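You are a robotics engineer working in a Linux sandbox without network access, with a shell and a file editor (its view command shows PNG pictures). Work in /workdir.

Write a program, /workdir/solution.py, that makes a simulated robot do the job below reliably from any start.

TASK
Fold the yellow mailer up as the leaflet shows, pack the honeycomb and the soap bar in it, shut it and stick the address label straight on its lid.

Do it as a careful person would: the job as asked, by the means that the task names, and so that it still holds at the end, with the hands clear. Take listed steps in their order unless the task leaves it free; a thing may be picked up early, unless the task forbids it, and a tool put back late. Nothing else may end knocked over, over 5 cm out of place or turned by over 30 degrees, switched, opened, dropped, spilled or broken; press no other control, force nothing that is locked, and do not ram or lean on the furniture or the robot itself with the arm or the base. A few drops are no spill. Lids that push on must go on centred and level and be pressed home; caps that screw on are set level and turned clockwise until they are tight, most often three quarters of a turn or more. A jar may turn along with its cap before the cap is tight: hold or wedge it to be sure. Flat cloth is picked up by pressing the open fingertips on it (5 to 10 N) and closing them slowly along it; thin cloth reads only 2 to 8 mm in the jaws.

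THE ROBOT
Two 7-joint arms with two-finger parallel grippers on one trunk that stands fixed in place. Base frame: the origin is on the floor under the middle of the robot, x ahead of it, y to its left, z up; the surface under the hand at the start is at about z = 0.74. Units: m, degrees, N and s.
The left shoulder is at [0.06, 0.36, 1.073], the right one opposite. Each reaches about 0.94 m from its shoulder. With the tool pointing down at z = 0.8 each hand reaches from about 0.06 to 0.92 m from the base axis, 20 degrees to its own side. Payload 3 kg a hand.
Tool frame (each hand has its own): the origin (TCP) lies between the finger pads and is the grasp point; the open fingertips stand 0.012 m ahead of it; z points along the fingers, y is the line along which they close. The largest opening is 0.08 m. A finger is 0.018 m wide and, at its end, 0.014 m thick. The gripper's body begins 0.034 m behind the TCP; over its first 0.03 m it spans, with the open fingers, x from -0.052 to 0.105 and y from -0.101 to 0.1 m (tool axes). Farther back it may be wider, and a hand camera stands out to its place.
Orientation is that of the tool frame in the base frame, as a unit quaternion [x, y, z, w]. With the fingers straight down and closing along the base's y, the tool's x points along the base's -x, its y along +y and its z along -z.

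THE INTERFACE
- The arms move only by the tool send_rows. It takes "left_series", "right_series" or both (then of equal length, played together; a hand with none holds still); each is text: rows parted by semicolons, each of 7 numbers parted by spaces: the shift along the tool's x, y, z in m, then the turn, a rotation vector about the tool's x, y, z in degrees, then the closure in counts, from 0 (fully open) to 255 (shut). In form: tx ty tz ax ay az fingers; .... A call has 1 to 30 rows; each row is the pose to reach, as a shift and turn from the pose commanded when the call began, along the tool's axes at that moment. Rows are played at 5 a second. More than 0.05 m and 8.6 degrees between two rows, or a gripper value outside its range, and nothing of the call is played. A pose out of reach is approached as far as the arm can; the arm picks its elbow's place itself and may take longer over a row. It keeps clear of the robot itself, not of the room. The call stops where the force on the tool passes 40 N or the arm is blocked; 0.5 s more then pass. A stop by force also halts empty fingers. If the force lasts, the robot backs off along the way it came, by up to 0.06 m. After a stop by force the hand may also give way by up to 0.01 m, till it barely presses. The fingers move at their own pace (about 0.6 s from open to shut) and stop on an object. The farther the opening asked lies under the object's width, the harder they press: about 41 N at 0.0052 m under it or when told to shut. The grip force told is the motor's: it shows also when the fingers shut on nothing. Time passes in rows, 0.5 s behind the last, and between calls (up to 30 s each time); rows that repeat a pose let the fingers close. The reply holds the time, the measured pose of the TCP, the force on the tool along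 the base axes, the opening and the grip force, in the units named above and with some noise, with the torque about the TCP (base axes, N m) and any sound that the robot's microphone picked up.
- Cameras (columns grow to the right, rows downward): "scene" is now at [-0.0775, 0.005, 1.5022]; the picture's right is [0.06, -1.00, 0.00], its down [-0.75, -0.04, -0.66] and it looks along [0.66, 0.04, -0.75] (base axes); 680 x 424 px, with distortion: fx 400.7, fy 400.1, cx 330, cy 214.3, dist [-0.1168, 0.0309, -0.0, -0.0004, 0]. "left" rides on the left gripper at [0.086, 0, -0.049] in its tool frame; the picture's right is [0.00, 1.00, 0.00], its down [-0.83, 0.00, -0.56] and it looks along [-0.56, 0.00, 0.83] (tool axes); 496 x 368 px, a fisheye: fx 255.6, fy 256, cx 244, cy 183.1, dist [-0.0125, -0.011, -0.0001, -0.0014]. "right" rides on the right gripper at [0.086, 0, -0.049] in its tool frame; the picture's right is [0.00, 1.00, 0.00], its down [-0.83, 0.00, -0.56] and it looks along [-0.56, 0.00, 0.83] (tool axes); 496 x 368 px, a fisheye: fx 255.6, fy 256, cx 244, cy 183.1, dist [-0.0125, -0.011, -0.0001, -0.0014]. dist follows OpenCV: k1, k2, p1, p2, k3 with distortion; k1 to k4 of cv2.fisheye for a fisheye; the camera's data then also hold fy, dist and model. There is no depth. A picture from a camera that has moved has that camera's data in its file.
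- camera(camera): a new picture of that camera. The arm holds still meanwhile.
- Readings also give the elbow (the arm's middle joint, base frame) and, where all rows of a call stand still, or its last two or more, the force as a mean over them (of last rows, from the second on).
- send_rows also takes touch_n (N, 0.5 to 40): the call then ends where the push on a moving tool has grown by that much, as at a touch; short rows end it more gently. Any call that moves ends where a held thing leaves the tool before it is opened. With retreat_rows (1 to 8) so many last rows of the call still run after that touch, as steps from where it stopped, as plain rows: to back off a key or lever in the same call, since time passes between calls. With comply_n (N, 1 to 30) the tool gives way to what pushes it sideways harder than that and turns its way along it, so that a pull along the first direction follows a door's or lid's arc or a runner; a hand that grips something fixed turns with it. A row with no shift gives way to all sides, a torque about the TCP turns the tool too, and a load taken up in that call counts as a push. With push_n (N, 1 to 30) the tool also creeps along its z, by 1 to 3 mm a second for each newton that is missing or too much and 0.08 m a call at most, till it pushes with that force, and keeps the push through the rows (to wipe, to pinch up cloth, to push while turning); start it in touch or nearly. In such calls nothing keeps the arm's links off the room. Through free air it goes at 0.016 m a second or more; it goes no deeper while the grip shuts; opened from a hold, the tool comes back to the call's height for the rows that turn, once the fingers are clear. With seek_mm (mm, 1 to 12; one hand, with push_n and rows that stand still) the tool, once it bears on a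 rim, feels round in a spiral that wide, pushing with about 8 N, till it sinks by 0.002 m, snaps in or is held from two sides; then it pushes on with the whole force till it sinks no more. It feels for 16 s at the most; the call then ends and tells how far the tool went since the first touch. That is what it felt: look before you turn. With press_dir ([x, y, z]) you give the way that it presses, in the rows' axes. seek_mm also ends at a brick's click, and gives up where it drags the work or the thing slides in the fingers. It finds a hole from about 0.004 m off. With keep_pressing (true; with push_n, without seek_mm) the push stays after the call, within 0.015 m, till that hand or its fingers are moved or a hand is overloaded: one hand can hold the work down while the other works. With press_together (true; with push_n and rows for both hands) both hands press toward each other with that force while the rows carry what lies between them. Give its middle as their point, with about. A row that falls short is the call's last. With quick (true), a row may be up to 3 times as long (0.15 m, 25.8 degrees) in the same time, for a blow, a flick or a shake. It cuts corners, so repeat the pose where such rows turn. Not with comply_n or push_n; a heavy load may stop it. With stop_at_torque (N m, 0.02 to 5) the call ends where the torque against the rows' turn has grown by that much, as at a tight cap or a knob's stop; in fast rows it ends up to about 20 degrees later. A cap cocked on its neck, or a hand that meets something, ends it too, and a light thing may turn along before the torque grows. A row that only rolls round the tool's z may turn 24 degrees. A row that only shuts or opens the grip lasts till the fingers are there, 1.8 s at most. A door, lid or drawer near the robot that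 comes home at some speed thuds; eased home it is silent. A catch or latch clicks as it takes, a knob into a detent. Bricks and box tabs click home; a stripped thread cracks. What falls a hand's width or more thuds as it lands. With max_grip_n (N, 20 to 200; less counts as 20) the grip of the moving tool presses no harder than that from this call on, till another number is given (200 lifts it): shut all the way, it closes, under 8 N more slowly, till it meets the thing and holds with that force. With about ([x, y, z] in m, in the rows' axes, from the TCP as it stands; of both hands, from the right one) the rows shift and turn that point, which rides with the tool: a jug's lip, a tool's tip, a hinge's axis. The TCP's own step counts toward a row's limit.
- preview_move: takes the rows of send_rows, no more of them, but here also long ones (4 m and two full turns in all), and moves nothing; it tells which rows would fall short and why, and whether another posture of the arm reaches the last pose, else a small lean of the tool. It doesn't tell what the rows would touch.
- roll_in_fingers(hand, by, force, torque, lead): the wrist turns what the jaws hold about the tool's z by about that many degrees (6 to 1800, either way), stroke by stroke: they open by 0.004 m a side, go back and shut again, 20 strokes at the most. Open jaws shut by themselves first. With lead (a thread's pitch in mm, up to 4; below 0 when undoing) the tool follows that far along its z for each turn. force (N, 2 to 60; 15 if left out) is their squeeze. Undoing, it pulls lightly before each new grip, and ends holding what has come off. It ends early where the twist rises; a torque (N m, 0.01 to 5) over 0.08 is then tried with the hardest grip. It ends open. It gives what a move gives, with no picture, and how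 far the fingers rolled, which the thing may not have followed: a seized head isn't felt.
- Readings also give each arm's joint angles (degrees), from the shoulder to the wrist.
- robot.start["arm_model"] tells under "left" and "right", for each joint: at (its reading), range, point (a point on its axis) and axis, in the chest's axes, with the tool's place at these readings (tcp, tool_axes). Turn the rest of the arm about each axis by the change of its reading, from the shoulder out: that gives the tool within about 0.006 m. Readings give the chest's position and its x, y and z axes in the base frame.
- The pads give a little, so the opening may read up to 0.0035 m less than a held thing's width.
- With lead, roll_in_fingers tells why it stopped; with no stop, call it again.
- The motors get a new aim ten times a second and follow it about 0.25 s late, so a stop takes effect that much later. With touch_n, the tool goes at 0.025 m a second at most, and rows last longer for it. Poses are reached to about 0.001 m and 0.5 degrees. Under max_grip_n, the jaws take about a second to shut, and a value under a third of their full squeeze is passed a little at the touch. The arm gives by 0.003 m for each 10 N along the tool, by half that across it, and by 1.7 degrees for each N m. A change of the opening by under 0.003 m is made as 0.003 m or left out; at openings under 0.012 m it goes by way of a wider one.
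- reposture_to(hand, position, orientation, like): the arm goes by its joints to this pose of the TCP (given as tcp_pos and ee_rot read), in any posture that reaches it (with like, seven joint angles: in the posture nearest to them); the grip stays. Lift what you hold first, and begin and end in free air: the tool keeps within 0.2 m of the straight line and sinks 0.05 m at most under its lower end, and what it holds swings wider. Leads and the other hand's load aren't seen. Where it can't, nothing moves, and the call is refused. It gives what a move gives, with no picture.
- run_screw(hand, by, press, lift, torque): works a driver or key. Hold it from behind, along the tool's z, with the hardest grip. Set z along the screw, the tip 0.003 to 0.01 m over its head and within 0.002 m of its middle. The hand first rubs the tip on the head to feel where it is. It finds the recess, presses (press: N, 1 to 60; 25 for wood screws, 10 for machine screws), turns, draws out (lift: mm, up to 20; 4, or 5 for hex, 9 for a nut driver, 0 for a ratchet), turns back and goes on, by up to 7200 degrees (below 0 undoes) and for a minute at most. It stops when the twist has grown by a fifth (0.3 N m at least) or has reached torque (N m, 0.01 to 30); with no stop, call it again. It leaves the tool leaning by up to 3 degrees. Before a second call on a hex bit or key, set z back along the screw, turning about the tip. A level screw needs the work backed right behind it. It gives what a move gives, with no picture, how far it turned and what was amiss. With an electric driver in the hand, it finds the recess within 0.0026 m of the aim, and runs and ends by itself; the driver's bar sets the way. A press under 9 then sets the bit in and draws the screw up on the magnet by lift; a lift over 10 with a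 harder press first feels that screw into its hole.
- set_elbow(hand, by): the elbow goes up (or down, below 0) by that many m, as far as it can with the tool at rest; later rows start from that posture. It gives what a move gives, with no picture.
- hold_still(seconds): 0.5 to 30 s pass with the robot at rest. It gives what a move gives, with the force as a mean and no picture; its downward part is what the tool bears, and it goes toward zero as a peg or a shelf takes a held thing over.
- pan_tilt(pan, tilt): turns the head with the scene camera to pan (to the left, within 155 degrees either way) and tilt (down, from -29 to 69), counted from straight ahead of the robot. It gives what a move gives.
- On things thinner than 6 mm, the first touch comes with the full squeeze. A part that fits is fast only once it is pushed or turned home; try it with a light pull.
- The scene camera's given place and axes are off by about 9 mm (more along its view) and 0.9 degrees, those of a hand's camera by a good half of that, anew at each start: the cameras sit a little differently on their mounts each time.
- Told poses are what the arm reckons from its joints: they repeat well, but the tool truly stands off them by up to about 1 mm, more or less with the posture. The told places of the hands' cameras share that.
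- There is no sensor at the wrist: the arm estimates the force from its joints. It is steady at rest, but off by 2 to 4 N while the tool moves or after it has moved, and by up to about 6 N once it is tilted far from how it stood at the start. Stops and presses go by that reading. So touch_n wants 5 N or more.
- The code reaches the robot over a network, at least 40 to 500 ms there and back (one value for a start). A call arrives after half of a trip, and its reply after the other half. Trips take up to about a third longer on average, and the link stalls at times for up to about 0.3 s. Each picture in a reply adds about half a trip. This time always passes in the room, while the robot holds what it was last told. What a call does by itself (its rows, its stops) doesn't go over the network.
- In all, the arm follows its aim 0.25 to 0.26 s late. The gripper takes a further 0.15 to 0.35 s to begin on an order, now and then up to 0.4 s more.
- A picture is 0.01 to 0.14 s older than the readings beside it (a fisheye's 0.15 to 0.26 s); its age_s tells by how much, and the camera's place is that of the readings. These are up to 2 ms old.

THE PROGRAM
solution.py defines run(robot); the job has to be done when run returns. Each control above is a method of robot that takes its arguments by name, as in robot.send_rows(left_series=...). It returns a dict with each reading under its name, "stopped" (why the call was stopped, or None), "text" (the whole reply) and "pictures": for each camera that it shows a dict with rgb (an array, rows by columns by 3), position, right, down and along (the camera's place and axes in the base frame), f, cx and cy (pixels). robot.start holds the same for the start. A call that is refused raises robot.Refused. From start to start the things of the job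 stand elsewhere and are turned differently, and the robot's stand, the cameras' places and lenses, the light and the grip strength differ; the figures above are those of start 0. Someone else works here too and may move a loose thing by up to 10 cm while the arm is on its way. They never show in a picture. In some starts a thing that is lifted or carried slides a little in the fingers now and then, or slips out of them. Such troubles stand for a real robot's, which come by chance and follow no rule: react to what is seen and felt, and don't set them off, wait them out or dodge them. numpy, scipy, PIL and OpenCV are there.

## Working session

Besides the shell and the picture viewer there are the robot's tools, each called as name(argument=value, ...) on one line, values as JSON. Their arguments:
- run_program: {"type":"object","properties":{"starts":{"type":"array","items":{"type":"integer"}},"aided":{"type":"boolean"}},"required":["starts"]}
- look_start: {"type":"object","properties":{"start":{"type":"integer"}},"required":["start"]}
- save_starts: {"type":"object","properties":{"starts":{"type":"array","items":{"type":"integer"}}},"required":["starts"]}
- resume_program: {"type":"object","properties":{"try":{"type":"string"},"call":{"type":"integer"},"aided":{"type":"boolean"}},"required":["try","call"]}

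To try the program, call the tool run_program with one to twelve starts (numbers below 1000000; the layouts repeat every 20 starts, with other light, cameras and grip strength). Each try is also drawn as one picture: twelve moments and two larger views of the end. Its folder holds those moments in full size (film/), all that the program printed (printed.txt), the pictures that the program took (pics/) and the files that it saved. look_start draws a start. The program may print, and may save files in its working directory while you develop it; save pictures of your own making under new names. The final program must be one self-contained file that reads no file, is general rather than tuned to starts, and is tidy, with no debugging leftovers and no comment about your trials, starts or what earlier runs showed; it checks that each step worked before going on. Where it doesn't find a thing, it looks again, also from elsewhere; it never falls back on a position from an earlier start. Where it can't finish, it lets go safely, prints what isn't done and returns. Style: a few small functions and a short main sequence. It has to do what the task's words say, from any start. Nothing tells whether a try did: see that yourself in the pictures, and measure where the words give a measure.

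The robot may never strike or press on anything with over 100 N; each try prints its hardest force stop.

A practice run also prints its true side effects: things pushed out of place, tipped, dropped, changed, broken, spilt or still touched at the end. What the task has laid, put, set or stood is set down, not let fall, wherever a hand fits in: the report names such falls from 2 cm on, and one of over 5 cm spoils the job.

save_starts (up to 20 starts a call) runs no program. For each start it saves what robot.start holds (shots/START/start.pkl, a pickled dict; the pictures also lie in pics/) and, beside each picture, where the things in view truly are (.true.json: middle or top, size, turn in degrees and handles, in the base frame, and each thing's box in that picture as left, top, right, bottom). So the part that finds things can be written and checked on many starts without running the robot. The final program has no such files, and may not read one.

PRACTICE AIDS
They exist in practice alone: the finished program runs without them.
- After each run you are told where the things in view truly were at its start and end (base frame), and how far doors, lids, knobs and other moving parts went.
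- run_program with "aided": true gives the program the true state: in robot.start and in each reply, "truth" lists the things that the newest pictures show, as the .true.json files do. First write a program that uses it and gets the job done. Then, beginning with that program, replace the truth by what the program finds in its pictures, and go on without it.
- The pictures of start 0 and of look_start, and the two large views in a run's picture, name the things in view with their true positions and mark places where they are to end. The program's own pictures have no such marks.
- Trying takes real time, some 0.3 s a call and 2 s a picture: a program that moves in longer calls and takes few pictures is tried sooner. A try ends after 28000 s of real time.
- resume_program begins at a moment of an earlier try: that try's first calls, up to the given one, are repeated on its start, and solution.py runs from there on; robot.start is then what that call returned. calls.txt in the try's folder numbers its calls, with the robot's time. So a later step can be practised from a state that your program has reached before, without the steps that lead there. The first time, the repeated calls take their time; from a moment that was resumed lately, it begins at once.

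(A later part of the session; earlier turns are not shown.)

```bash
cd /workdir && cat src/a_base.py src/c_rig.py src/g_sides.py src/m_main.py src/z_debug.py
```

```text
"""Folds the mailer, packs the honeycomb and the soap bar, shuts the lid and labels it.

Lengths are in mm and angles in degrees. The mailer's frame has its origin on the table under
the middle of its base, u to the right, v toward the lid and w up. Hand poses are written for
the right hand; the left hand plays them mirrored, so +u is always the hand's own side.
"""
from contextlib import suppress

import cv2
import numpy as np
from scipy import ndimage
from scipy.spatial.transform import Rotation

TABLE = 740
U, V, W = np.eye(3)


class Trouble(Exception):
    """A step did not work."""


def need(condition, what):
    if not condition:
        raise Trouble(what)


# ---------------------------------------------------------------- geometry

def sin(angle):
    return np.sin(np.radians(angle))


def cos(angle):
    return np.cos(np.radians(angle))


def length(vector):
    return np.linalg.norm(vector)


def wrap(angle, period=360):
    return (angle + period / 2) % period - period / 2


def turn(axis, angle=1):
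    return Rotation.from_rotvec(np.multiply(axis, angle), degrees=True).as_matrix()


def turn_vector(start, end):
    return Rotation.from_matrix(start.T @ end).as_rotvec(degrees=True)


def span(start, end, step):
    """Values from behind start up to end, at most step apart."""
    return np.linspace(start, end, int(np.ceil(abs(end - start) / step)) + 1)[1:]


class Pose:
    """A place p with axes R; for a hand also the gap between its jaws (None: as it is)."""

    def __init__(self, p=(0, 0, 0), R=np.eye(3), gap=None):
        self.p, self.R, self.gap = np.array(p, float), R, gap

    def __mul__(self, other):
        return Pose(self.points(other.p), self.R @ other.R, other.gap)

    def points(self, points):
        return np.asarray(points) @ self.R.T + self.p

    def inverse(self):
        return Pose(-self.R.T @ self.p, self.R.T)

    def moved(self, u=0, v=0, w=0):
        return Pose(self.p + (u, v, w), self.R, self.gap)

    def back(self, by):
        return Pose(self.p - by * self.R[:, 2], self.R, self.gap)

    def jaws(self, gap):
        return Pose(self.p, self.R, gap)

    def distance(self, other):
        return length(self.p - other.p) + length(turn_vector(self.R, other.R))

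    def mirrored(self, side):
        return Pose(self.p * (side, 1, 1), np.diag([side, 1, 1]) @ self.R @ np.diag([1, side, 1]), self.gap)

    @property
    def slope(self):
        """The slope of a card that rises between the jaws."""
        return np.degrees(np.arctan2(-self.R[1, 1], -self.R[2, 1]))

    @property
    def yaw(self):
        return np.degrees(np.arctan2(self.R[1, 0], self.R[0, 0]))


def on_table(x, y, yaw=-90, height=0):
    return Pose((x, y, TABLE + height), turn(W, yaw))


def hinged(point, axis, angle):
    """The motion that turns things about a line."""
    return Pose(point - turn(axis, angle) @ point, turn(axis, angle))


def rising(slope):
    """The direction of a card that rises at slope from a crease along u, toward -v."""
    return np.array([0, -cos(slope), sin(slope)])


def leaning(toward=0, lean=0):
    """Tool axes of a hand that points down and leans, camera first, toward a bearing."""
    return turn(W, toward) @ turn(V, lean) @ turn(U, 180)


def astride(slope=90, lean=0):
    """Tool axes for jaws astride a rising card."""
    return turn(U, 90 - slope) @ leaning(0, lean)


def tip(point, axes, gap=None, spot=(0, 0, 12)):
    """The pose that has a spot of the tool, by default the middle of its tips, at point."""
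    return Pose(point - axes @ spot, axes, gap)


# ---------------------------------------------------------------- arms

ELBOW_HEIGHT = 1.04
ELBOW_OUT = [-70, 85, 90, 135, -60, 60, -40]
LOOSE = {'harmless': ('short by', 'left the tool')}  # for moves in which card may come and go between the jaws


class Arm:
    """One arm. Its poses are given in the mailer's frame, mirrored for the left arm."""

    def __init__(self, rig, name):
        self.rig, self.name, self.side = rig, name, 1 if name == 'right' else -1
        self.shoulder = 1000 * np.array(rig.robot.start['arm_model'][name]['point'][0][:2])
        self.aim, self.low_elbow = self.measured().jaws(self.opening), False

    def reading(self, what):
        return np.array(self.rig.reply[f'{self.name}_{what}'])

    def measured(self):
        return Pose(1000 * self.reading('tcp_pos'), Rotation.from_quat(self.reading('ee_rot')).as_matrix())

    def sync(self):
        self.aim = self.measured().jaws(self.aim.gap)

    def world(self, pose):
        return self.rig.box * pose.mirrored(self.side)

    def local(self, pose):
        return (self.rig.box.inverse() * pose).mirrored(self.side)

    def at(self, frame, pose):
        """A pose given in another frame than the mailer's."""
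        return self.local(frame * pose.mirrored(self.side))

    @property
    def here(self):
        return self.local(self.aim)

    @property
    def lag(self):
        """How far the hand is pushed off its aim: about 1 mm for every 3 N."""
        return self.local(self.measured()).p - self.here.p

    @property
    def opening(self):
        return 1000 * self.reading('opening')

    def rows(self, poses, step, turn_step):
        """Poses in the base frame, cut into rows."""
        rows = [self.aim]
        for goal in poses:
            last, twist = rows[-1], turn_vector(rows[-1].R, goal.R)
            count = max(1, np.ceil(length(goal.p - last.p) / step), np.ceil(length(twist) / turn_step))
            rows += [Pose(last.p + share * (goal.p - last.p), last.R @ turn(twist, share), last.gap if goal.gap is None else goal.gap)
                     for share in np.arange(1, count + 1) / count]
        return rows[1:]

    def series(self, rows):
        steps = [self.aim.inverse() * row for row in rows]
        return '; '.join(' '.join(f'{number:.5f}' for number in (*step.p / 1000, *turn_vector(np.eye(3), step.R)))
                         + f' {np.clip(255 * (1 - step.gap / 80), 0, 255):.0f}' for step in steps)

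    def go(self, *poses, **options):
        return self.rig.go({self: poses}, **options)

    def jaws(self, gap, rows=4, **options):
        self.go(*[self.here.jaws(gap)] * rows, **options)

    def feel(self, goal, give, step=2):
        """Creeps toward goal until the hand lags by give. Tells whether it met something."""
        start = self.here
        for share in span(0, 1, step / length(goal.p - start.p)):
            self.go(Pose(start.p + share * (goal.p - start.p), goal.R))
            if self.lag @ (start.p - goal.p) > give * length(goal.p - start.p):
                return True
        return False

    def reach(self, pose):
        """How far a pose lies from the shoulder, seen from above."""
        return length(self.world(pose).p[:2] - self.shoulder)

    def near_lock(self):
        """With the elbow high the wrist gets nearly straight, and its joints then run to their limits."""
        return self.reading('joint angles')[5] < 60

    def tangled(self):
        """Tells whether the elbow has gone over to the inside or the wrist has bent backward."""
        return self.reading('joint angles')[[1, 2, 5]].min() < 5

    def can_follow(self, poses):
        rows = [self.world(pose).jaws(self.aim.gap) for pose in poses]
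        text = self.rig.robot.preview_move(**{f'{self.name}_series': self.series(rows)})['text']
        return 'fall short' not in text

    def set_elbow(self, height=ELBOW_HEIGHT):
        """Takes the elbow to a height, but no lower than the shoulder's second joint has room for."""
        by = float(max(height - self.reading('elbow')[2], 0.3 * sin(abs(self.reading('joint angles')[1]) - 91)))
        if abs(by) > 0.02 and self.reading('joint angles')[2] > 0:
            self.rig.reply = self.rig.robot.set_elbow(hand=self.name, by=by)
            if 'out of reach' in self.rig.reply['text']:
                self.sync()

    def swing_to(self, pose, like=ELBOW_OUT):
        """Goes to a pose by the joints, through free air. Tells whether the arm can."""
        goal = self.world(pose)
        try:
            self.rig.reply = self.rig.robot.reposture_to(
                hand=self.name, position=(goal.p / 1000).tolist(), like=list(like),
                orientation=Rotation.from_matrix(goal.R).as_quat().tolist())
        except self.rig.robot.Refused:
            return False
        self.sync()
        self.low_elbow = like is ELBOW_OUT
        return not self.rig.reply['stopped']


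class Rig:
    """The robot, and what it knows of the table and the mailer."""

    def __init__(self, robot):
        self.robot, self.reply, self.box, self.clicks = robot, robot.start, on_table(0, 0), 0
        self.arms = self.left, self.right = Arm(self, 'left'), Arm(self, 'right')
        self.mounts = dict.fromkeys(('scene', 'left', 'right'), Pose())
        self.edge = self.left_end = self.feeder_side = None
        self.folds = {}

    def other(self, arm):
        return self.left if arm is self.right else self.right

    def wait(self, seconds):
        self.reply = self.robot.hold_still(seconds=seconds)
        self.listen()

    def listen(self):
        self.clicks += sum(line.count('click') for line in self.reply['text'].splitlines() if 'heard' in line)

    def picture(self, camera):
        self.wait(0.5)
        return self.robot.camera(camera=camera)['pictures'][camera]

    def view(self, camera, middle, reach, height=0):
        return View(self.picture(camera), self.mounts[camera], middle, reach, height)

    def go(self, paths, step=40, turn_step=8, harmless=('short by',), **options):
        """Plays a list of poses for one arm or for both. After a harmless stop the arms go on, once."""
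        rows = {arm: arm.rows([arm.world(pose) for pose in poses], step, turn_step) for arm, poses in paths.items()}
        count = max(map(len, rows.values()))
        rows = {arm: own + own[-1:] * (count - len(own)) for arm, own in rows.items()}
        done = 0
        while done < count:
            end = done + 1
            while end < min(count, done + 24) and all(
                    length(turn_vector(arm.aim.R, own[end].R)) < (23 if arm.near_lock() else 46) for arm, own in rows.items()):
                end += 1
            idle = {arm: [arm.here] for arm in self.arms if arm not in rows}
            hitch = self.send({arm: own[done:end] for arm, own in rows.items()}, options)
            if hitch:
                need(any(reason in hitch for reason in harmless), hitch)
                reached = done + np.argmin([sum(own[i].distance(arm.aim) for arm, own in rows.items()) for i in range(done, end)])
                rest = {arm: [arm.local(row) for row in own[reached:]] for arm, own in rows.items()}
                return self.go({**rest, **(idle if self.reply['stopped'] else {})}, step, turn_step, (), **options)
            done = end

    def send(self, rows, options):
        """One call. Returns why it did not reach its last row, if it did not."""
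        self.reply = self.robot.send_rows(**{f'{arm.name}_series': arm.series(own) for arm, own in rows.items()}, **options)
        lines, hitch = self.reply['text'].splitlines(), self.reply['stopped']
        self.listen()
        for arm, own in rows.items():
            arm.aim = own[-1]
        if hitch:
            for arm in self.arms:
                arm.sync()
            return ' '.join(line for line in lines if 'stopped' in line) or hitch
        for arm in rows:
            short = ' '.join(line for line in lines if f'{arm.name} hand out of reach' in line)
            if short:
                hitch = short
                arm.sync()
                arm.set_elbow(ELBOW_HEIGHT + 0.06)
            elif arm.low_elbow and (arm.near_lock() or abs(arm.reading('joint angles')[1]) > 96):
                arm.set_elbow()
        return hitch


# ---------------------------------------------------------------- side walls

# A fingertip's way with a flap: the flap's angle, the spot (u, v) that it touches, the hand's bearing and
# lean, and the angle to which the flap's wall gives way.
FLAP_WAYS = {
    'back ear': [(-14, 139, 97, 0, 39, 65), (0, 139, 97, 0, 39, 65), (25, 139, 97, 0, 40, 72), (60, 133, 93, -20, 35, 74),
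                 (90, 131, 90, -42, 26, 69), (115, 130, 90, -58, 24, 63), (135, 128, 90, -62, 25, 57), (153, 127, 90, -62, 28, 52)],
    'front ear': [(-15, 129, -104, -38, 28, 87), (145, 129, -104, -38, 28, 87)],
    'wing': [(-22, 123, 199, 18, 45, 89), (20, 116, 195, 18, 45, 89), (60, 111, 195, -5, 40, 89), (90, 108, 194, -30, 38, 89),
             (120, 105, 193, -50, 43, 89), (140, 108, 192, -57, 46, 89), (162, 118, 191, -65, 50, 89)],
}
ASIDE = tip((330, -30, 170), leaning(0, 10))


def fold_flap(arm, flap, wall=None):
    """A fingertip folds a flap far in and holds it there, so that it springs back to about square."""
    way = np.transpose(FLAP_WAYS[flap])

    def finger(angle):
        u, v, toward, lean, yielded = (np.interp(angle, way[0], column) for column in way[1:])
        folds = {'front': wall or yielded, 'back': wall or yielded, 'lid': -7, f'right {flap}': angle}
        panel, axes = panel_poses(folds)[f'right {flap}'], leaning(toward, lean)
        outward = -panel.R[:, 2]
        return tip(panel.points((u, v, 0)) + outward * (np.abs(outward @ axes[:, :2]) @ (9, 14)), axes, 0)
    start, top = way[0, 0], way[0, -1]
    arm.go(finger(start).back(80))
    arm.set_elbow()
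    arm.go(*map(finger, (start, *span(start, top, 10))), step=12)
    arm.rig.wait(6)
    arm.go(*map(finger, span(top, 65, 10)), finger(65).back(80), step=15)
    arm.rig.folds[f'{arm.name} {flap}'] = 88


def hold(slope):
    """Jaws on the top of the front wall, toward the hand's own side."""
    return wall_grip(55, 44, slope, 25) if slope < 89 else wall_grip(55, 50, slope, 25)


def grip_front_wall(arm):
    grip = hold(arm.rig.folds['front'])
    clear_of_lid = Pose(grip.p, hold(min(75, grip.slope)).R, 36)
    arm.go(tip((170, -45, 200), leaning(0, 10)), clear_of_lid.moved(0, 10, 80))
    arm.set_elbow()
    arm.go(clear_of_lid.back(50), step=12)
    need_unmoved(arm.rig)
    arm.go(grip.back(20), grip, step=12)
    arm.jaws(0, 5)
    need_card(arm, 'front wall')


def leave_front_wall(arm):
    arm.jaws(33)
    arm.go(arm.here.back(70), tip((220, -55, 190), leaning(0, 10)), step=25)


def bring(rig, side):
    """Slides the mailer to where a hand (1 right, -1 left) can work beside it."""
    for _ in range(4):
        look(rig)
        if rig.box.distance(station(rig, side)) < 15:
            return
        grip_front_wall(rig.left)
        slide(rig, rig.left, station(rig, side))
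        leave_front_wall(rig.left)
    raise Trouble('the mailer does not follow the hand')


def tipping(tilt):
    """The motion that lifts the mailer's front and leaves its back edge on the table."""
    return hinged(np.array([0, 63, 0]), U, -tilt)


def lift_side(arm):
    """The other hand tips the mailer back, so that a fingertip gets under the side flap.
    The fingertip folds the flap up while the mailer comes down again."""
    rig, holder = arm.rig, arm.rig.other(arm)
    grip, angles = holder.here, span(0, 80, 2.5)
    tilts = np.interp(angles, (10, 40), (24, 0))

    def finger(angle, tilt=0, beyond=0):
        slope, reach = max(59, angle), 132 - angle / 20 + beyond
        edge = tipping(tilt).points((88.5 + reach * cos(angle), -24, 1.5 + reach * sin(angle)))
        axes = leaning(np.interp(angle, (30, 65), (0, -20)), 31)
        return tip(edge - 17 * np.array([cos(slope), 0, sin(slope)]), axes, 0, (-9, -14, 12))
    arm.go(finger(0, 24, 25).moved(w=70))
    arm.set_elbow()
    holder.go(*[tipping(tilt) * grip for tilt in span(0, 24, 3)], step=10)
    arm.go(finger(0, 24, 25), finger(0, 24, 8).moved(w=-4), finger(0, 24), step=8)
    rig.go({holder: [tipping(tilt) * grip for tilt in tilts], arm: list(map(finger, angles, tilts))})
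    rig.wait(3)
    arm.go(*map(finger, span(80, 20, 10)), finger(20, 0, 25), step=20)


def fold_ears(rig, arm, *ears):
    holder = rig.other(arm)
    bring(rig, arm.side)
    grip_front_wall(holder)
    for ear in ears:
        upright = ear == 'front ear' and rig.folds['front'] > 87
        if ear == 'front ear' and not upright:
            holder.go(hold(87))
        fold_flap(arm, ear, 90 if upright else None)
    holder.go(hold(rig.folds['front']))
    leave_front_wall(holder)
    look(rig, *[f'{arm.name} {ear}' for ear in ears])


def heel(behind=0, w=31, gap=None):
    """Jaws astride the front wall's end, so deep that the hand's body leans on the folded back ear."""
    return Pose((80, behind - 60.3, w), astride(96, 10), gap)


def prop_walls(rig):
    """Props both walls upright with the right hand."""
    left, right = rig.arms
    grip_front_wall(left)
    rig.go({left: [wall_grip(55, 44, 90, 25)], right: [heel(30, 150, 77), heel(30, 100)]})
    right.set_elbow()
    right.go(heel(30, 50), step=10)
    right.go(heel(30, 36), heel(15, 33), heel(), step=3)
    right.jaws(0, 6)
    need_card(right, 'front wall')
    leave_front_wall(left)
    rig.box, _ = sight(rig, mailer_views(rig, 'scene', 'left'), {**rig.folds, 'front': 91, 'back': 89})


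def roller(inner, outer=90):
    """Open jaws about the side flap, whose inner and outer wall rise at these angles from the outside."""
    def toward(angle):
        return np.array([cos(angle), 0, sin(angle)])
    tilt, depth = np.interp(inner, (150, 180, 230, 270), (28, 22, 8, 0)), np.interp(inner, (180, 240), (44, 39))
    pad = (88.5, 0, 1.5) + 63 * toward(outer) + 7 * toward((outer + inner) / 2) + depth * toward(inner) + 1.5 * toward(inner - 90)
    if inner < 180 - tilt:
        pad += 14 * toward(-tilt)
    gap = 60 if inner <= 150 else (90.5 - pad[0]) / cos(tilt) + np.interp(inner, (150, 170), (16, 0))
    return tip(pad + gap / 2 * toward(-tilt), turn(V, tilt) @ leaning(-90), gap)


def pinch(w, gap=None):
    return tip((85.5, 0, w), leaning(-90), gap)


def roll_in(arm):
    """Rolls the inner wall in over the ears until it hangs beside the outer one."""
    arm.go(roller(30, 30).moved(30), roller(30, 30))
    arm.go(*[roller(inner, np.interp(inner, (30, 60, 100, 130, 150), (30, 52, 72, 85, 88))) for inner in span(30, 150, 12)], step=15, **LOOSE)
    for start, end in ((150, 180), (180, 210), (210, 240), (240, 255), (255, 270)):
        arm.go(*map(roller, span(start, end, 5)), roller(end), step=5, **LOOSE)


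def press_rim(arm, give):
    if arm.lag[2] < give:
        arm.feel(pinch(6), give, 1.5)
    arm.rig.wait(2)


def press_home(arm):
    """Pinches the side wall upright and presses on its rim with the palm until both tabs click."""
    rig, holder = arm.rig, arm.rig.other(arm)
    rig.clicks = 0
    for give in (8, 9, 10, 11):
        arm.go(*[pinch(25, 10)] * 5, step=3, **LOOSE)
        press_rim(arm, 2.5)
        holder.go(*[hinged(np.array([0, -61.5, 1.5]), U, share * (holder.here.slope - 88.5)) * holder.here for share in (0.3, 0.6, 1)], **LOOSE)
        press_rim(arm, give)
        if rig.clicks < 2:
            arm.jaws(0, 5, **LOOSE)
        arm.jaws(22, **LOOSE)
        if rig.clicks >= 2:
            break
    need(rig.clicks >= 2, 'the tabs of the side wall do not click home')
    press_rim(arm, 11)
    arm.go(pinch(22, 30), pinch(22), pinch(80), step=12)
    arm.go(pinch(110).moved(120, -30), ASIDE)


def close_side(arm):
    lift_side(arm)
    roll_in(arm)
    press_home(arm)
    arm.rig.folds.update({f'{arm.name} {panel}': 90 for panel in ('outer wall', 'rim', 'inner wall')}, front=89.5, back=88)


def close_left_side(rig):
    bring(rig, -1)
    prop_walls(rig)
    close_side(rig.left)
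    rig.right.go(*[heel(0, 34, 77)] * 4, heel(0, 90), tip((200, -55, 170), leaning(0, 10)), step=25)


def close_right_side(rig):
    bring(rig, 1)
    grip_front_wall(rig.left)
    close_side(rig.right)
    leave_front_wall(rig.left)
# ---------------------------------------------------------------- the job

def steps():
    return [('find the things', survey),
            ('make room', lambda rig: persist(rig, park_goods)),
            ('lift the front wall', lambda rig: persist(rig, take_front_wall)),
            ('fold the front and back walls', fold_walls),
            ('fold the left ears', lambda rig: persist(rig, fold_ears, rig.left, 'back ear', 'front ear', tries=2)),
            ('fold the right back ear', lambda rig: persist(rig, fold_ears, rig.right, 'back ear', tries=2)),
            ('close the left side', close_left_side),
            ('fold the last ear', lambda rig: persist(rig, fold_ears, rig.right, 'front ear', tries=2)),
            ('close the right side', close_right_side),
            ('pack the honeycomb', lambda rig: persist(rig, pack, 'honeycomb')),
            ('pack the soap bar', lambda rig: persist(rig, pack, 'soap bar')),
            ('fold the wings', fold_wings),
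            ('shut the lid', shut_lid),
            ('stick the label on', stick_label)]


def run(robot):
    rig, todo = Rig(robot), steps()
    try:
        while todo:
            todo[0][1](rig)
            todo.pop(0)
    except (Trouble, robot.Refused) as trouble:
        print(f'Stopped: {trouble}. Not done:', ', '.join(name for name, _ in todo))
        let_go(rig)


# ---------------------------------------------------------------- dev only
import pickle, base64, sys, traceback, time
SHORT={'front wall':'F','back wall':'B','left front ear':'lfe','right front ear':'rfe','left back ear':'lbe','right back ear':'rbe','left outer wall':'Lo','left wall top':'Lt','left inner wall':'Li','right outer wall':'Ro','right wall top':'Rt','right inner wall':'Ri','lid':'lid','left lid wing':'lw','right lid wing':'rw','tuck flap':'tuck'}
D={'rig':None,'n':0,'log':None,'prev':{}}
def log(*a):
    if D['log'] is None: D['log']=open('log.txt','w')
    print(*a,file=D['log'],flush=True)
def ints(x,k=0): return ','.join('%.*f'%(k,v) for v in x)
def where():
    skip={'call','where','send','go','jaws','wait','picture','view','run','_run','persist','step','<listcomp>','<dictcomp>','feel','wrapped','set_elbow','play','rise'}
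    return '<'.join(['%s:%d'%(f.name,f.lineno) for f in traceback.extract_stack()[::-1] if f.name not in skip|{'<lambda>','swing_to','slide','press_rim'} and 'solution' in f.filename][:1])
class Spy:
    def __init__(s,r):
        s._r=r; s.start=dict(r.start); s.Refused=r.Refused
        s.start.setdefault('arm_model',{'left':{'point':[[.06,.36,0]]},'right':{'point':[[.06,-.36,0]]}})
    def __getattr__(s,name):
        def call(**kw):
            flush(); D['n']+=1
            try: r=getattr(s._r,name)(**kw)
            except s._r.Refused as e: log(D['n'],name,where(),'REFUSED',e); raise
            D['pending']=(D['n'],name,where(),r)
            if name!='send_rows': flush()
            return r
        return call
def flush():
    if not D.get('pending'): return
    n,name,wh,r=D.pop('pending'); rig=D['rig']; s='%d %s %s'%(n,{'send_rows':'','hold_still':'wait'}.get(name,name),wh)
    if 'left_tcp_pos' in r and name!='hold_still':
        keep=rig.reply; rig.reply=r
        for a in rig.arms:
            q=a.reading('joint angles'); lim=np.minimum(q-[-164,-99,-164,6,-164,-33,-209],[164,99,164,174,164,179,119]-q)
            if name=='send_rows' and not r['stopped'] and np.abs(a.lag-D['prev'].get(a,0)).max()>1.6: s+=' %slag(%s)'%(a.name[0],ints(a.lag)); D['prev'][a]=a.lag
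            if lim.min()<3 or q[5]<8 or a.name+' hand out of reach' in r.get('text',''): s+=' %sq(%s)'%(a.name[0],ints(q))
            if abs(a.opening-D['prev'].get(a.name,0))>1.5: s+=' %so=%.1f'%(a.name[0],a.opening); D['prev'][a.name]=a.opening
        rig.reply=keep
    T={t['name']:t for t in r.get('truth',[])}; D.setdefault('T',{}).update(T); D['now']=T
    for k,v in SHORT.items():
        t=T.get('yellow mailer '+k)
        if t and abs(t['now']-D['prev'].get(v,0))>1.9: s+=' %s=%.0f'%(v,t['now']); D['prev'][v]=t['now']
    for sd in ('left','right'):
        a=[T.get('yellow mailer %s %s'%(sd,k)) for k in ('outer wall','wall top','inner wall')]
        if all(a) and a[2]['now']>70:
            c=np.cumsum([x['now'] for x in a]); e=np.array([88.5+cos(c)@(63,7,61.5),1.5+sin(c)@(63,7,61.5),c[0]])
            if np.abs(e-D['prev'].get('t'+sd,0)).max()>0.35: s+=' tab(%s)'%ints(e,1); D['prev']['t'+sd]=e
    m=T.get('yellow mailer')
    if m:
        e=np.r_[rig.box.inverse().points(np.array(m['centre'])*1000),wrap(m['yaw']-rig.box.yaw),m['tilt']]
        if np.abs(e-D['prev'].get('e',0)).max()>1.5: s+=' box(%s)'%ints(e); D['prev']['e']=e
    for k in ('honeycomb','soap bar','address label','label feeder'):
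        t=T.get(k)
        if t:
            c=np.r_[np.array(t['centre'])*1000,t['yaw'],t['tilt']]
            if np.abs(c-D['prev'].setdefault(k,c)).max()>2.5:
                D['prev'][k]=c; B=on_table(m['centre'][0]*1000,m['centre'][1]*1000,m['yaw']) if m else rig.box
                s+=' %s(%s)'%(k[:5],ints([*B.inverse().points(c[:3]),wrap(c[3]-B.yaw),c[4]]))
    ex=[l for l in r.get('text','').split('\n') if l and not l.startswith(('t:','left_','right_','chest','head','left joints allow','right joints allow','stops so far','picture'))]
    if ex and name!='camera': s+=' ! '+' / '.join(ex)[:260]
    log(s)
def wrap_fn(owner,name,after):
    f=getattr(owner,name) if owner else globals()[name]
    def wrapped(*a,**k):
        try: r=f(*a,**k)
        except Trouble as e:
            flush()
            if not getattr(e,'seen',0): e.seen=1; log('TROUBLE',e,where())
            raise
        after(r,*a); return r
    setattr(owner,name,wrapped) if owner else globals().update({name:wrapped})
wrap_fn(Rig,'__init__',lambda r,rig,robot:(D.update(rig=rig),restore(rig)))
wrap_fn(Rig,'send',lambda r,*a:flush())
wrap_fn(None,'need',lambda *a:None)
def err(name,P):
    t=D.get('T',{}).get(name)
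    return '' if not t else 'err %s %.1f'%(ints(P.p[:2]-np.array(t['centre'][:2])*1000,1),wrap(P.yaw-t['yaw'],180))
wrap_fn(None,'sight',lambda r,rig,cams,*a:log('  sight',len(cams),ints([*r[0].p[:2],r[0].yaw],1),err('yellow mailer',r[0]),ints([r[1][k] for k in ('back','lid') if k in r[1]]),'share %.2f'%D['share']))
wrap_fn(None,'crease_angle',lambda r,*a:log('  crease',a[3],r))
wrap_fn(None,'locate',lambda r,*a:D.update(share=r[1]))
wrap_fn(None,'find_good',lambda r,v,name,*a:log('  good',name,r and (ints([*r.p[:2],r.yaw]),err(name,r)),round(D['share'],2)))
wrap_fn(None,'find_label',lambda r,*a:log('  label',r and (ints([*r.p[:2],r.yaw]),err('address label',r)),round(D['share'],2)))
wrap_fn(None,'fit',lambda r,*a:D.update(left=r[1]))
wrap_fn(None,'camera_mounts',lambda r,*a:log('  calib',err('yellow mailer',r[1]),'left %.2f'%D['left'],*[k[0]+'('+ints(m.p)+';'+ints(turn_vector(np.eye(3),m.R),1)+')' for k,m in r[0].items()]))
wrap_fn(None,'measure_table',lambda r,rig:log('  table',rig.edge,rig.left_end,round(rig.feeder_side)))
def plain(x):
    if isinstance(x,Pose): return ('P',x.p.tolist(),x.R.tolist(),None if x.gap is None else float(x.gap))
    if isinstance(x,dict): return {k:plain(v) for k,v in x.items()}
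    return x.tolist() if hasattr(x,'tolist') else x
def unplain(x):
    if isinstance(x,tuple) and x[:1]==('P',): return Pose(x[1],np.array(x[2]),x[3])
    return {k:unplain(v) for k,v in x.items()} if isinstance(x,dict) else x
def dump(rig): return plain({'rig':{k:v for k,v in vars(rig).items() if k not in('robot','reply','arms','left','right')},'aims':{a.name:a.aim for a in rig.arms}})
def restore(rig):
    if STATE:
        D['n'],s=min(((n,unplain(s)) for n,s in STATE),key=lambda x:sum(a.aim.distance(x[1]['aims'][a.name]) for a in rig.arms)); vars(rig).update(s['rig'])
        for a in rig.arms: a.low_elbow=True
        for a in rig.arms: a.aim=s['aims'][a.name]
_steps=steps
def steps():
    def mk(i,f):
        def step(rig):
            log('STEP',i,D['n'],'t%.0f'%rig.reply['t'],'real%.0f'%(time.time()-T0)); open('states.txt','a').write(repr((i,D['n'],dump(rig)))+'\n')
            if i>LAST: raise SystemExit
            try: f(rig)
            except Trouble as e:
                print('step',i,'call',D['n'],e)
                if HALT: raise SystemExit
                raise
        return step
    return [(n,mk(i,f)) for i,(n,f) in enumerate(_steps()+[('end',lambda rig:None)]) if i>=FIRST]
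_run=run; T0=time.time()
def run(robot):
    try: _run(Spy(robot))
    except SystemExit: pass
```

```bash
cd /workdir && cat src/d_find.py src/e_room.py src/f_walls.py src/h_lid.py src/i_label.py
```

```text
# ---------------------------------------------------------------- finding things

REST = tip((520, 420, 330), leaning())
LOOKOUT = tip((180, 0, 240), leaning())


def rise(rig, height, *arms):
    """Takes hands up, and forward as well if they are close to the trunk."""
    rig.go({arm: [arm.local(arm.aim.moved(max(0, 420 - arm.aim.p[0]), 0, max(0, height - arm.here.p[2])))] for arm in arms or rig.arms})


def rest(rig, *arms):
    """Takes hands up and out to the sides, where they hide nothing."""
    rise(rig, 240, *arms)
    rig.go({arm: [arm.at(on_table(0, 0), REST)] for arm in arms or rig.arms})


def swing_out(arm):
    """Takes an arm to its rest with the elbow out to the side."""
    for detour in ((400, 500), (300, 580), (480, 380)):
        if arm.swing_to(arm.at(on_table(0, 0), REST)):
            return
        arm.go(arm.at(on_table(0, 0), tip((*detour, 360), leaning())))
    raise Trouble('an arm cannot get out of the way')


def within_reach(point, aside):
    return on_table(np.clip(point[0], 470, 620), np.clip(point[1], -aside, aside))


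def seek(rig, what, find, middle, reach, height=0):
    """Looks for a thing with the head's camera and, failing that, with a hand's."""
    found = find(rig.view('scene', middle, reach, height))
    if not found:
        arm = rig.left if middle[1] > 0 else rig.right
        arm.go(arm.at(within_reach(middle, 330), tip((100, 0, 330), leaning())))
        found = find(rig.view(arm.name, middle, reach, height))
        rest(rig, arm)
    need(found, f'the {what} is not in sight')
    return found


def look_for_blank(rig):
    return seek(rig, 'flat blank', find_blank, (600, 50), 550)


def look_for_label(rig):
    return seek(rig, 'label', find_label, (rig.edge + 170, -340), 260, LABEL_HEIGHT)


def look_for_good(rig, name):
    return seek(rig, name, lambda view: find_good(view, name, rig.edge, rig.left_end), (rig.edge + 280, 300), 400, 15)


def calibrate(rig):
    """Looks at the flat blank from nine places and learns how the cameras really sit."""
    before = look_for_blank(rig)
    middle, views = before.points((0, 60, 0)), []
    for arm in rig.arms:
        for u, v, bearing in ((200, -60, -10), (36, -90, -70), (30, 80, -10), (67, 70, 50)):
            arm.go(arm.at(within_reach(middle, 80), tip((u, v, 280), leaning(bearing))))
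            views.append((arm.name, rig.view(arm.name, middle, 340)))
        rest(rig, arm)
    views.append(('scene', rig.view('scene', middle, 340)))
    need(before.distance(look_for_blank(rig)) < 4, 'the blank does not lie still')
    rig.mounts, rig.box = camera_mounts(views)


def measure_table(rig):
    """Finds the table's near edge and left end, and how far the label feeder stands in."""
    def filled(counts):
        return np.flatnonzero(counts > 0.4 * np.percentile(counts, 80))
    under = rig.view('scene', (600, 150), 550, -TOP_THICKNESS)
    rig.edge = under.x[0, filled(under.table.sum(0))[0]]
    top = rig.view('scene', (rig.edge + 250, 500), 250)
    rig.left_end = top.y[filled(top.table.sum(1))[-1], 0]
    rig.feeder_side = look_for_label(rig).points(slab(FEEDER, 0))[:, 1].max()


def survey(rig):
    rig.reply = rig.robot.pan_tilt(pan=0, tilt=52)
    rise(rig, 330)
    for arm in rig.arms:
        swing_out(arm)
    persist(rig, calibrate)
    measure_table(rig)


def persist(rig, step, *details, tries=4):
    """Runs a step; if it fails, lets go and runs it afresh."""
    for _ in range(tries - 1):
        try:
            return step(rig, *details)
        except Trouble:
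            let_go(rig)
    return step(rig, *details)


def let_go(rig):
    """Opens the jaws a little and draws both hands back."""
    for arm in rig.arms:
        with suppress(Trouble):
            arm.sync()
            arm.jaws(min(80, arm.opening + 15), **LOOSE)
            arm.go(arm.here.back(50), step=10, max_grip_n=200, **LOOSE)
    for arm in rig.arms:
        with suppress(Trouble):
            rest(rig, arm)
        with suppress(Trouble):
            swing_out(arm)


def sight(rig, views, folds):
    """Finds the mailer near where it was, though its back wall and lid may stand a little otherwise."""
    loose = [name for name in ('back', 'lid') if name in folds]
    values, share = locate([Outline(view, view.card, view.table) for view in views],
                           lambda *angles: mailer({**folds, **dict(zip(loose, angles))}),
                           (*rig.box.p[:2], rig.box.yaw), range(-40, 41, 5), [folds[name] for name in loose])
    need(share > 0.3, 'the mailer is not in sight')
    return on_table(*values[:3]), {**folds, **dict(zip(loose, values[3:]))}


def mailer_views(rig, *cameras):
    return [rig.view(camera, rig.box.points((0, 60, 0)), 380) for camera in cameras]


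def crease_angle(views, place, folds, name):
    """The angle of a crease at which the mailer's shape fits the views best."""
    def overlap(angle):
        solids = [place.points(solid) for solid in mailer({**folds, name: angle})]
        return sum(np.sum(np.float32(view.card) - view.table, where=view.shadow(solids)) for view in views)
    return max(range(100, -21, -4), key=overlap)


def look(rig, *creases):
    """Finds the mailer with all three cameras, the hands above its sides. Returns the angles of some creases."""
    rise(rig, 240)
    if any(arm.tangled() for arm in rig.arms):
        let_go(rig)
    rig.go({arm: [arm.at(within_reach(rig.box.points((0, 40, 0)), 250), LOOKOUT)] for arm in rig.arms})
    views = mailer_views(rig, 'scene', 'left', 'right')
    rig.box, folds = sight(rig, views, rig.folds)
    return [crease_angle(views, rig.box, folds, name) for name in creases]


def need_unmoved(rig):
    need(sight(rig, mailer_views(rig, 'scene'), rig.folds)[0].distance(rig.box) < 10, 'the mailer has been moved')


# ---------------------------------------------------------------- making room

def station(rig, side):
    """Where the mailer stands while a hand (1 right, -1 left) works beside it."""
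    return on_table(np.clip(560, rig.edge + 90, rig.edge + 300), max(rig.feeder_side + (400 if side > 0 else 270), 0))


def good_grip(arm, good, name, lean=0, lift=0, gap=None):
    return arm.at(good, tip((0, 0, GOODS[name][2] - 10 + lift), leaning(0, lean), gap))


def easy_lean(arm, good, name):
    """The lean along a good that brings it within easy reach."""
    return min((0, -20, 20), key=lambda lean: max(225, abs(arm.reach(good_grip(arm, good, name, lean).back(200)) - 545)))


def holds(arm, name):
    return abs(arm.opening - GOODS[name][1]) < 6


def pick(rig, name, good):
    """The left hand takes a good by its sides. Returns where the good lay and how the hand leans."""
    arm = rig.left
    lean = easy_lean(arm, good, name)

    def look_closely(lift, leeway):
        arm.go(good_grip(arm, good, name, lean, lift), step=30)
        seen = find_good(rig.view('left', good.p, 170, 15), name, rig.edge, rig.left_end)
        need(seen and length(seen.p - good.p) < leeway, f'the {name} is not where it was')
        return on_table(*seen.p[:2], good.yaw + wrap(seen.yaw - good.yaw, 180))
    arm.go(good_grip(arm, good, name, lean, 200, 80))
    good = look_closely(100, 25)
    look_closely(40, 14)
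    arm.go(good_grip(arm, good, name, lean, 25), good_grip(arm, good, name, lean), touch_n=10)
    arm.jaws(0, 8, max_grip_n=20)
    need(holds(arm, name), f'the {name} is not in the jaws')
    return good, lean


def release_good(arm, pose):
    arm.go(pose, step=6)
    arm.jaws(arm.opening + 8)
    arm.go(arm.here.moved(w=100), step=20, max_grip_n=200)


def park_goods(rig):
    """Sets the goods down left of the mailer's ways."""
    arm, line = rig.left, min(max(station(rig, 1).p[1] + 230, station(rig, -1).p[1] + 335), rig.left_end - 90)
    spots = sorted((on_table(x, line + 45, 0) for x in rig.edge + np.arange(60, 400, 10)), key=lambda spot: abs(spot.p[0] - 480))
    for _ in range(5):
        goods = {name: look_for_good(rig, name) for name in GOODS}
        astray = [name for name, good in goods.items()
                  if good.points(block(GOODS[name])[0])[:, 1].min() < line or easy_lean(arm, good, name)]
        if not astray:
            return
        name = max(astray, key=lambda name: goods[name].p[1])
        spot = next(spot for spot in spots if all(length(spot.p - goods[other].p) > 115 for other in goods if other != name))
        good, lean = pick(rig, name, goods[name])
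        arm.go(good_grip(arm, good, name, lean, 28), good_grip(arm, spot, name, lean, 28), step=20)
        release_good(arm, good_grip(arm, spot, name, lean))
        rest(rig, arm)
    raise Trouble('the goods do not stay where they are put')


def presser(u, v, w, toward=0, lean=22):
    """A shut hand with the low edge of its tips at a point."""
    return tip((u, v, w), leaning(toward, lean), 0, (9, 0, 12))


def drag_grip(rig, way, twist):
    """Where on the blank, in its frame, the two hands best press to take it along a way."""
    card = np.zeros((700, 700), np.uint8)
    for *_, outline in PANELS.values():
        cv2.fillPoly(card, [np.int32(outline) + 350], 1)
    margin = distance_to(~closed(card > 0, 3))

    def cost(grip):
        ends = grip.points([(-105, 0, 0), (105, 0, 0)])
        spots = np.array([place.points(ends)[:, :2] for place in way])
        reach = np.linalg.norm(spots - [arm.shoulder for arm in rig.arms], axis=2)
        return (30 * max(0, 22 - read(margin, ends[:, :2] + 350).min()) + 30 * max(0, rig.edge + 30 - spots[..., 0].min())
                + 2 * max(0, 360 - spots[..., 0].min()) + max(125, np.abs(reach - 525).max()) + length(grip.p - (0, 60, 0)) / 5)
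    return min((Pose((u, v, 0), turn(W, -90 - twist / 2 - rig.box.yaw)) for u in range(-60, 61, 10) for v in range(-20, 201, 10)), key=cost)


def drag(rig, way, twist):
    """Two fingertips press the flat blank and take it through the poses of a way."""
    grip = drag_grip(rig, [rig.box] + way, twist)

    def play(places, heights, step):
        rig.go({arm: [arm.at(place * grip, presser(105, 0, w, 0, 12)) for place in places for w in heights] for arm in rig.arms}, step)
    play([rig.box], (120, 25), 30)
    play([rig.box], (-1,), 5)
    need_unmoved(rig)
    play(way, (-1,), 10)
    rig.box = way[-1]
    play([rig.box], (25,), 10)


def lay_out(rig):
    """Turns the blank so that its front wall faces the robot and juts out over the table's edge."""
    y = station(rig, -1).p[1]
    goal = on_table(min(rig.edge + 101, max(560, rig.edge + 45)), y)
    for _ in range(8):
        look(rig)
        twist = wrap(goal.yaw - rig.box.yaw)
        if abs(twist) < 2.5 and abs(goal.p[0] - rig.box.p[0]) < 6 and abs(goal.p[1] - rig.box.p[1]) < 15:
            return
        if abs(twist) < 12:
            drag(rig, [goal], twist)
            continue
        stroke = twist / np.ceil(abs(twist) / 80)
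        way = [on_table(np.clip(600, rig.edge + 180, rig.edge + 250), y, rig.box.yaw + angle) * Pose((0, -60, 0))
               for angle in (0, *span(0, stroke, 4))]
        drag(rig, way + [goal.moved(15)] if stroke == twist else way, stroke)
    raise Trouble('the blank does not follow the hands')


# ---------------------------------------------------------------- front and back walls

def wall_grip(u, depth, slope, lean=0, gap=None, tilt=0, slack=0):
    """Jaws on the front wall, depth off its crease, with the base tilted up about the back crease."""
    return Pose((u, 61.5, 1.5) + (123 - slack) * rising(tilt) + depth * rising(slope), astride(slope, lean), gap)


def lifting_pad(share, push, depth=10):
    """The open hand whose near pad bears on the front wall's edge, a share of the way up."""
    arm = 123 * rising(39 * share) + 62 * rising(39 * share + 14 * share ** 0.5)
    return tip((30, 61.5, 1.5) + arm * (1 - push / length(arm)), astride(75 - 20 * share), 80, (0, 40, 12 - depth))


def need_card(arm, what):
    need(1 < arm.opening < 6, f'the {what} is not in the jaws')


def slide(rig, arm, place):
    """Takes the mailer along by the hand that holds it."""
    grip, rig.box = arm.here, place
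    arm.go(grip.moved(w=1), grip, step=12)


def take_front_wall(rig):
    """The left hand holds the back wall down; the right lifts the front wall by its edge and grips it."""
    lifter, holder = rig.right, rig.left
    lay_out(rig)
    rig.go({holder: [presser(-30, 105, w, 45, 25) for w in (120, 15)],
            lifter: [lifting_pad(0, -8).moved(w=w) for w in (120, 25)]}, 30)
    holder.go(presser(-30, 105, -4, 45, 25), step=4)
    need_unmoved(rig)
    lifter.go(lifting_pad(0, -8), lifting_pad(0, 5.5), step=4)
    lifter.go(*[lifting_pad(share, 5.5 * (1 - share ** 2)) for share in (0.01, 0.04, *span(0, 1, 0.1))], step=12)
    lifter.go(lifting_pad(1, 0, 14), step=6)
    for gap in (64, 48, 32, 20, 10):
        lifter.jaws(gap, 1)
    lifter.jaws(0)
    need_card(lifter, 'front wall')
    holder.go(presser(-10, 130, 40, 45, 25), presser(150, 150, 200), step=20)
    lifter.go(*[wall_grip(30, 58, 60, tilt=tilt) for tilt in span(50, 0, 5)], step=15)


def fold_walls(rig):
    """Swings the base over onto the lid to crease the back wall, and back; then creases the front wall."""
    lifter, holder = rig.right, rig.left

    def swing(start, end, slack):
        lifter.go(*[wall_grip(30, depth, 60 + 0.4 * tilt, tilt=tilt, slack=slack) for tilt in span(start, end, 5)], step=15)
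    slide(rig, lifter, on_table(np.clip(470, rig.edge + 90, rig.edge + 170), rig.box.p[1]))
    need(lifter.feel(wall_grip(30, 24, 60), 2), 'the front crease does not meet the table')
    depth = (lifter.local(lifter.measured()).p[2] - 0.7) / sin(60)
    lifter.go(wall_grip(30, depth, 60))
    slide(rig, lifter, on_table(np.clip(470, rig.edge - 30, rig.edge + 170), rig.box.p[1]))
    holder.go(presser(55, 210, 60, 45, 30), presser(55, 210, 12, 45, 30), step=20)
    holder.go(presser(55, 210, -3, 45, 30), step=4)
    swing(0, 105, 3)
    holder.go(presser(55, 210, 30, 45, 30), presser(200, 210, 150, 45, 30), presser(330, 100, 260), step=20)
    swing(105, 135, 4)
    rig.wait(10)
    swing(135, 0, 2)
    slide(rig, lifter, station(rig, -1))
    lifter.go(wall_grip(30, depth, 112))
    rig.wait(10)
    lifter.go(wall_grip(30, depth, 63))
    need_card(lifter, 'front wall')
    lifter.jaws(33)
    lifter.go(lifter.here.back(70), step=20)
    rig.folds.update(front=63, back=65, lid=0)
    look(rig, 'front', 'back', 'lid')


# ---------------------------------------------------------------- packing and shutting

PLACES = {'honeycomb': (-25, 22), 'soap bar': (29, 25.5)}  # u, and how low the fingertips get
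HINGE = np.array([0, 62.5, 64])
# The open hand that shuts the lid: the lid's slope, how far along it the rear fingertip lies, the jaws' slope and gap.
LID_WAY = [(112, 108, 105, 80), (95, 108, 102, 80), (75, 100, 102, 80), (50, 90, 102, 80), (50, 90, 103, 59), (46, 90, 89, 51),
           (42, 90, 78, 43.5), (36, 90, 66, 36), (28, 90, 58, 36), (21, 90, 52, 37), (20, 92, 75, 44), (17, 92, 85, 60),
           (10, 92, 90, 70), (4, 92, 90, 70), (0, 92, 90, 70), (-1.5, 92, 90, 70)]


def carrier(u, v, w):
    return tip((-u, v, w), leaning(-90))


def lies_inside(rig, name):
    rig.left.go(carrier(-200, -30, 150), carrier(0, -10, 150).jaws(80))
    seen = find_good(rig.view('left', rig.box.p, 220, 18), name, rig.edge, rig.left_end)
    rig.left.go(carrier(-200, -30, 150))
    return seen and np.all(np.abs(rig.box.inverse().points(seen.p)[:2]) < (65, 40))


def pack(rig, name):
    arm, (u, depth) = rig.left, PLACES[name]
    bring(rig, -1)
    rest(rig)
    good, lean = pick(rig, name, look_for_good(rig, name))
    try:
        arm.go(good_grip(arm, good, name, lean, 28), carrier(-230, -20, 40), step=20)
        need_unmoved(rig)
        arm.go(carrier(-200, -20, 95), carrier(u, -20, 95), carrier(u, 5, 95), step=20)
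        arm.go(carrier(u, 5, depth + 4), touch_n=12)
    except Trouble:
        if holds(arm, name):
            arm.go(arm.here.moved(w=110 - arm.here.p[2]), carrier(-230, -20, 95), good_grip(arm, good, name, lean, 40), step=20)
            release_good(arm, good_grip(arm, good, name, lean))
        raise
    release_good(arm, carrier(u, 5, depth))
    lies_inside(rig, name)


def tuck_grip(u, lean, slope=98, bend=0, press=0, gap=None):
    """Jaws on the tuck flap, which is bent forward from a lid at slope."""
    return Pose(HINGE + u * U + (120 - press) * rising(slope) + 40 * rising(slope - bend), astride(slope - bend, lean), gap)


def hold_tuck(arm, u, lean):
    """Grips the tuck flap from above and presses the mailer on the table with it."""
    above = tuck_grip(u, lean, gap=80).moved(0, 8, 60)
    arm.go(above.moved(130, -30), above)
    arm.set_elbow()
    need_unmoved(arm.rig)
    arm.go(tuck_grip(u, lean), step=15)
    for gap in (60, 42, 30, 17, 8):
        arm.jaws(gap, 1)
    arm.jaws(0)
    need_card(arm, 'tuck flap')
    arm.go(tuck_grip(u, lean, press=2))


def fold_wings(rig):
    bring(rig, -1)
    hold_tuck(rig.left, 35, 15)
    fold_flap(rig.right, 'wing')
    rig.left.jaws(48)
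    rig.left.go(rig.left.here.moved(0, 7, 50), rig.left.here.moved(170, -23, 50))
    hold_tuck(rig.right, 10, 10)
    fold_flap(rig.left, 'wing')


def lid_hand(lid, along, slope, gap):
    return tip(HINGE + along * rising(lid) + 1.5 * rising(lid + 90), astride(slope), gap, (0, -gap / 2, 12))


def shut_lid(rig):
    """The left hand presses on the rim; the right creases the tuck flap, steers it in and presses the lid down."""
    left, right = rig.arms

    def bend_tuck(start, end):
        right.go(*[tuck_grip(10, 10, np.interp(bend, (0, 65, 120), (98, 105, 130)), bend, 1) for bend in span(start, end, 10)], step=10)
    left.go(tip((152, 0, 130), leaning(0, 40)), tip((92, 0, 72), leaning(0, 40)), step=20)
    left.set_elbow()
    need(left.feel(tip((92, 0, 52), leaning(0, 40)), 3.5), 'the rim is not under the fingertip')
    right.low_elbow = False
    bend_tuck(0, 120)
    rig.wait(6)
    bend_tuck(120, 70)
    right.jaws(33)
    right.go(right.here.moved(*45 * rising(35)))
    right.low_elbow = True
    right.go(right.here.moved(w=90), lid_hand(*LID_WAY[0]).moved(0, -10, 70))
    right.set_elbow()
    for row in LID_WAY:
        right.go(*[lid_hand(*row)] * 3, step=12 if row[3] == 80 else 4, **LOOSE)
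        need(row[0] < 8 or length(right.lag) < 5, 'the lid is caught on its way down')
    rig.wait(5)
    right.go(lid_hand(20, 92, 90, 70), step=5)
    left.go(left.here.back(60), step=15)
    rig.folds.update(lid=91, tuck=90)
    look(rig, 'lid')




# ---------------------------------------------------------------- the label

ON_LID = Pose((14, 2, 65))
LABEL_POSTURE = [-40, 60, 60, 110, -50, 80, -40]
AWAY = tip((560, 330, 600), leaning())


def label_ways(arm, lean):
    """Poses with the jaws on the label's near left corner, in the label's frame: how to get under it,
    peel it off, carry it, lay it down far edge first, and slide out from under it."""
    def grip(slope, out=20):
        axes = turn(U, 90 - slope) @ turn(V, -lean) @ leaning(0 if arm.side > 0 else 180)
        return tip((-35, -16.7, 0) + out * rising(slope), axes)
    under = grip(60).moved(0, -4.3, -20)
    return {'over': [under.moved(0, -25, 140)],
            'under': [under.moved(v=-22).jaws(34), under.moved(v=-13)],
            'take': [under, grip(60)],
            'peel': [grip(slope) for slope in (66, 73, 80, 73, 66, 60) * 6],
            'lift': [grip(80).moved(0, 10, 40), grip(80).moved(0, 30, 110)],
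            'bring': [grip(80).moved(0, 56, 110), grip(80).moved(0, 56, 75)],
            'lay': [grip(45 + angle * 35 / 81).moved(*66.7 * (V + rising(angle))) for angle in span(86, 0, 5)],
            'leave': [grip(45, 45)]}


def reach_for_label(rig, label):
    """Takes a hand over the label that can go all the way. Returns its arm and its ways."""
    reach = length(label.points((-35, -17, 0))[:2] - rig.left.shoulder)
    choices = [(rig.left, np.interp(reach, (750, 810), (10, 25))), (rig.right, 20)]
    for arm, lean in choices[::1 if reach < 840 else -1] + [(rig.left, 22), (rig.left, 35), (rig.right, 10)]:
        ways = label_ways(arm, lean)
        if arm is rig.left:
            rig.right.go(rig.right.at(on_table(0, 0), AWAY))
        stages = [arm.local(label * pose) for pose in (*ways['over'], ways['under'][0].moved(v=-20), *ways['lift'])]
        stages += [arm.local(rig.box * ON_LID * ways[name][-1]) for name in ('bring', 'lay')]
        if arm.swing_to(stages[0].moved(100, 40, 40), LABEL_POSTURE) and arm.can_follow(stages):
            arm.go(stages[0])
            return arm, ways
        swing_out(rig.left)
        swing_out(rig.right)
    raise Trouble('the label is out of reach')


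def peel(arm, poses):
    """Rocks the gripped corner under a light pull until the feeder lets go of the label."""
    lift = 3
    for pose in poses:
        arm.go(arm.local(pose.moved(w=lift)), step=4)
        lift += 3 + min(0, arm.lag[2])
        if lift > 15:
            return
    raise Trouble('the label does not come off its feeder')


def stick_label(rig):
    look(rig)
    rest(rig)
    label = look_for_label(rig)
    arm, ways = reach_for_label(rig, label)
    holder, lid = rig.other(arm), rig.box * ON_LID

    def go(frame, way, step):
        arm.go(*[arm.local(frame * pose) for pose in ways[way]], step=step)
    seen = find_label(rig.view(arm.name, label.p, 170, LABEL_HEIGHT))
    need(seen and seen.distance(label) < 25, 'the label is not where it was')
    go(seen, 'under', 20)
    go(seen, 'take', 6)
    arm.jaws(0, 5)
    peel(arm, [seen * pose for pose in ways['peel']])
    go(seen, 'lift', 15)
    go(lid, 'bring', 20)
    go(lid, 'lay', 6)
    holder.go(holder.at(lid, tip((250, 83, 200), leaning(30, 15), 0)))
    holder.set_elbow()
    holder.go(*[holder.at(lid, tip(spot, leaning(60, 35))) for spot in ((155, 83, 80), (5, 33, 60), (5, 33, 12))], step=25)
    holder.feel(holder.here.moved(w=-22), 3.5)
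    arm.jaws(12)
    go(lid, 'leave', 3)
    arm.go(arm.here.moved(0, -40, 80))
    rest(rig, arm)
    for u, v in ((0, 0), (35, 0), (35, -35), (0, -35), (-35, -35), (-35, 0), (-35, 35), (0, 35), (35, 35)):
        spot = holder.at(lid, tip((u, v, 0), leaning()))
        holder.go(holder.here.moved(w=20), spot.moved(w=20), spot.moved(w=5), step=15)
        holder.go(*[spot.moved(w=-3)] * 2, step=2)
    look(rig, 'lid')
    rest(rig)
    find_label(rig.view('scene', lid.p, 170, ON_LID.p[2]))
```

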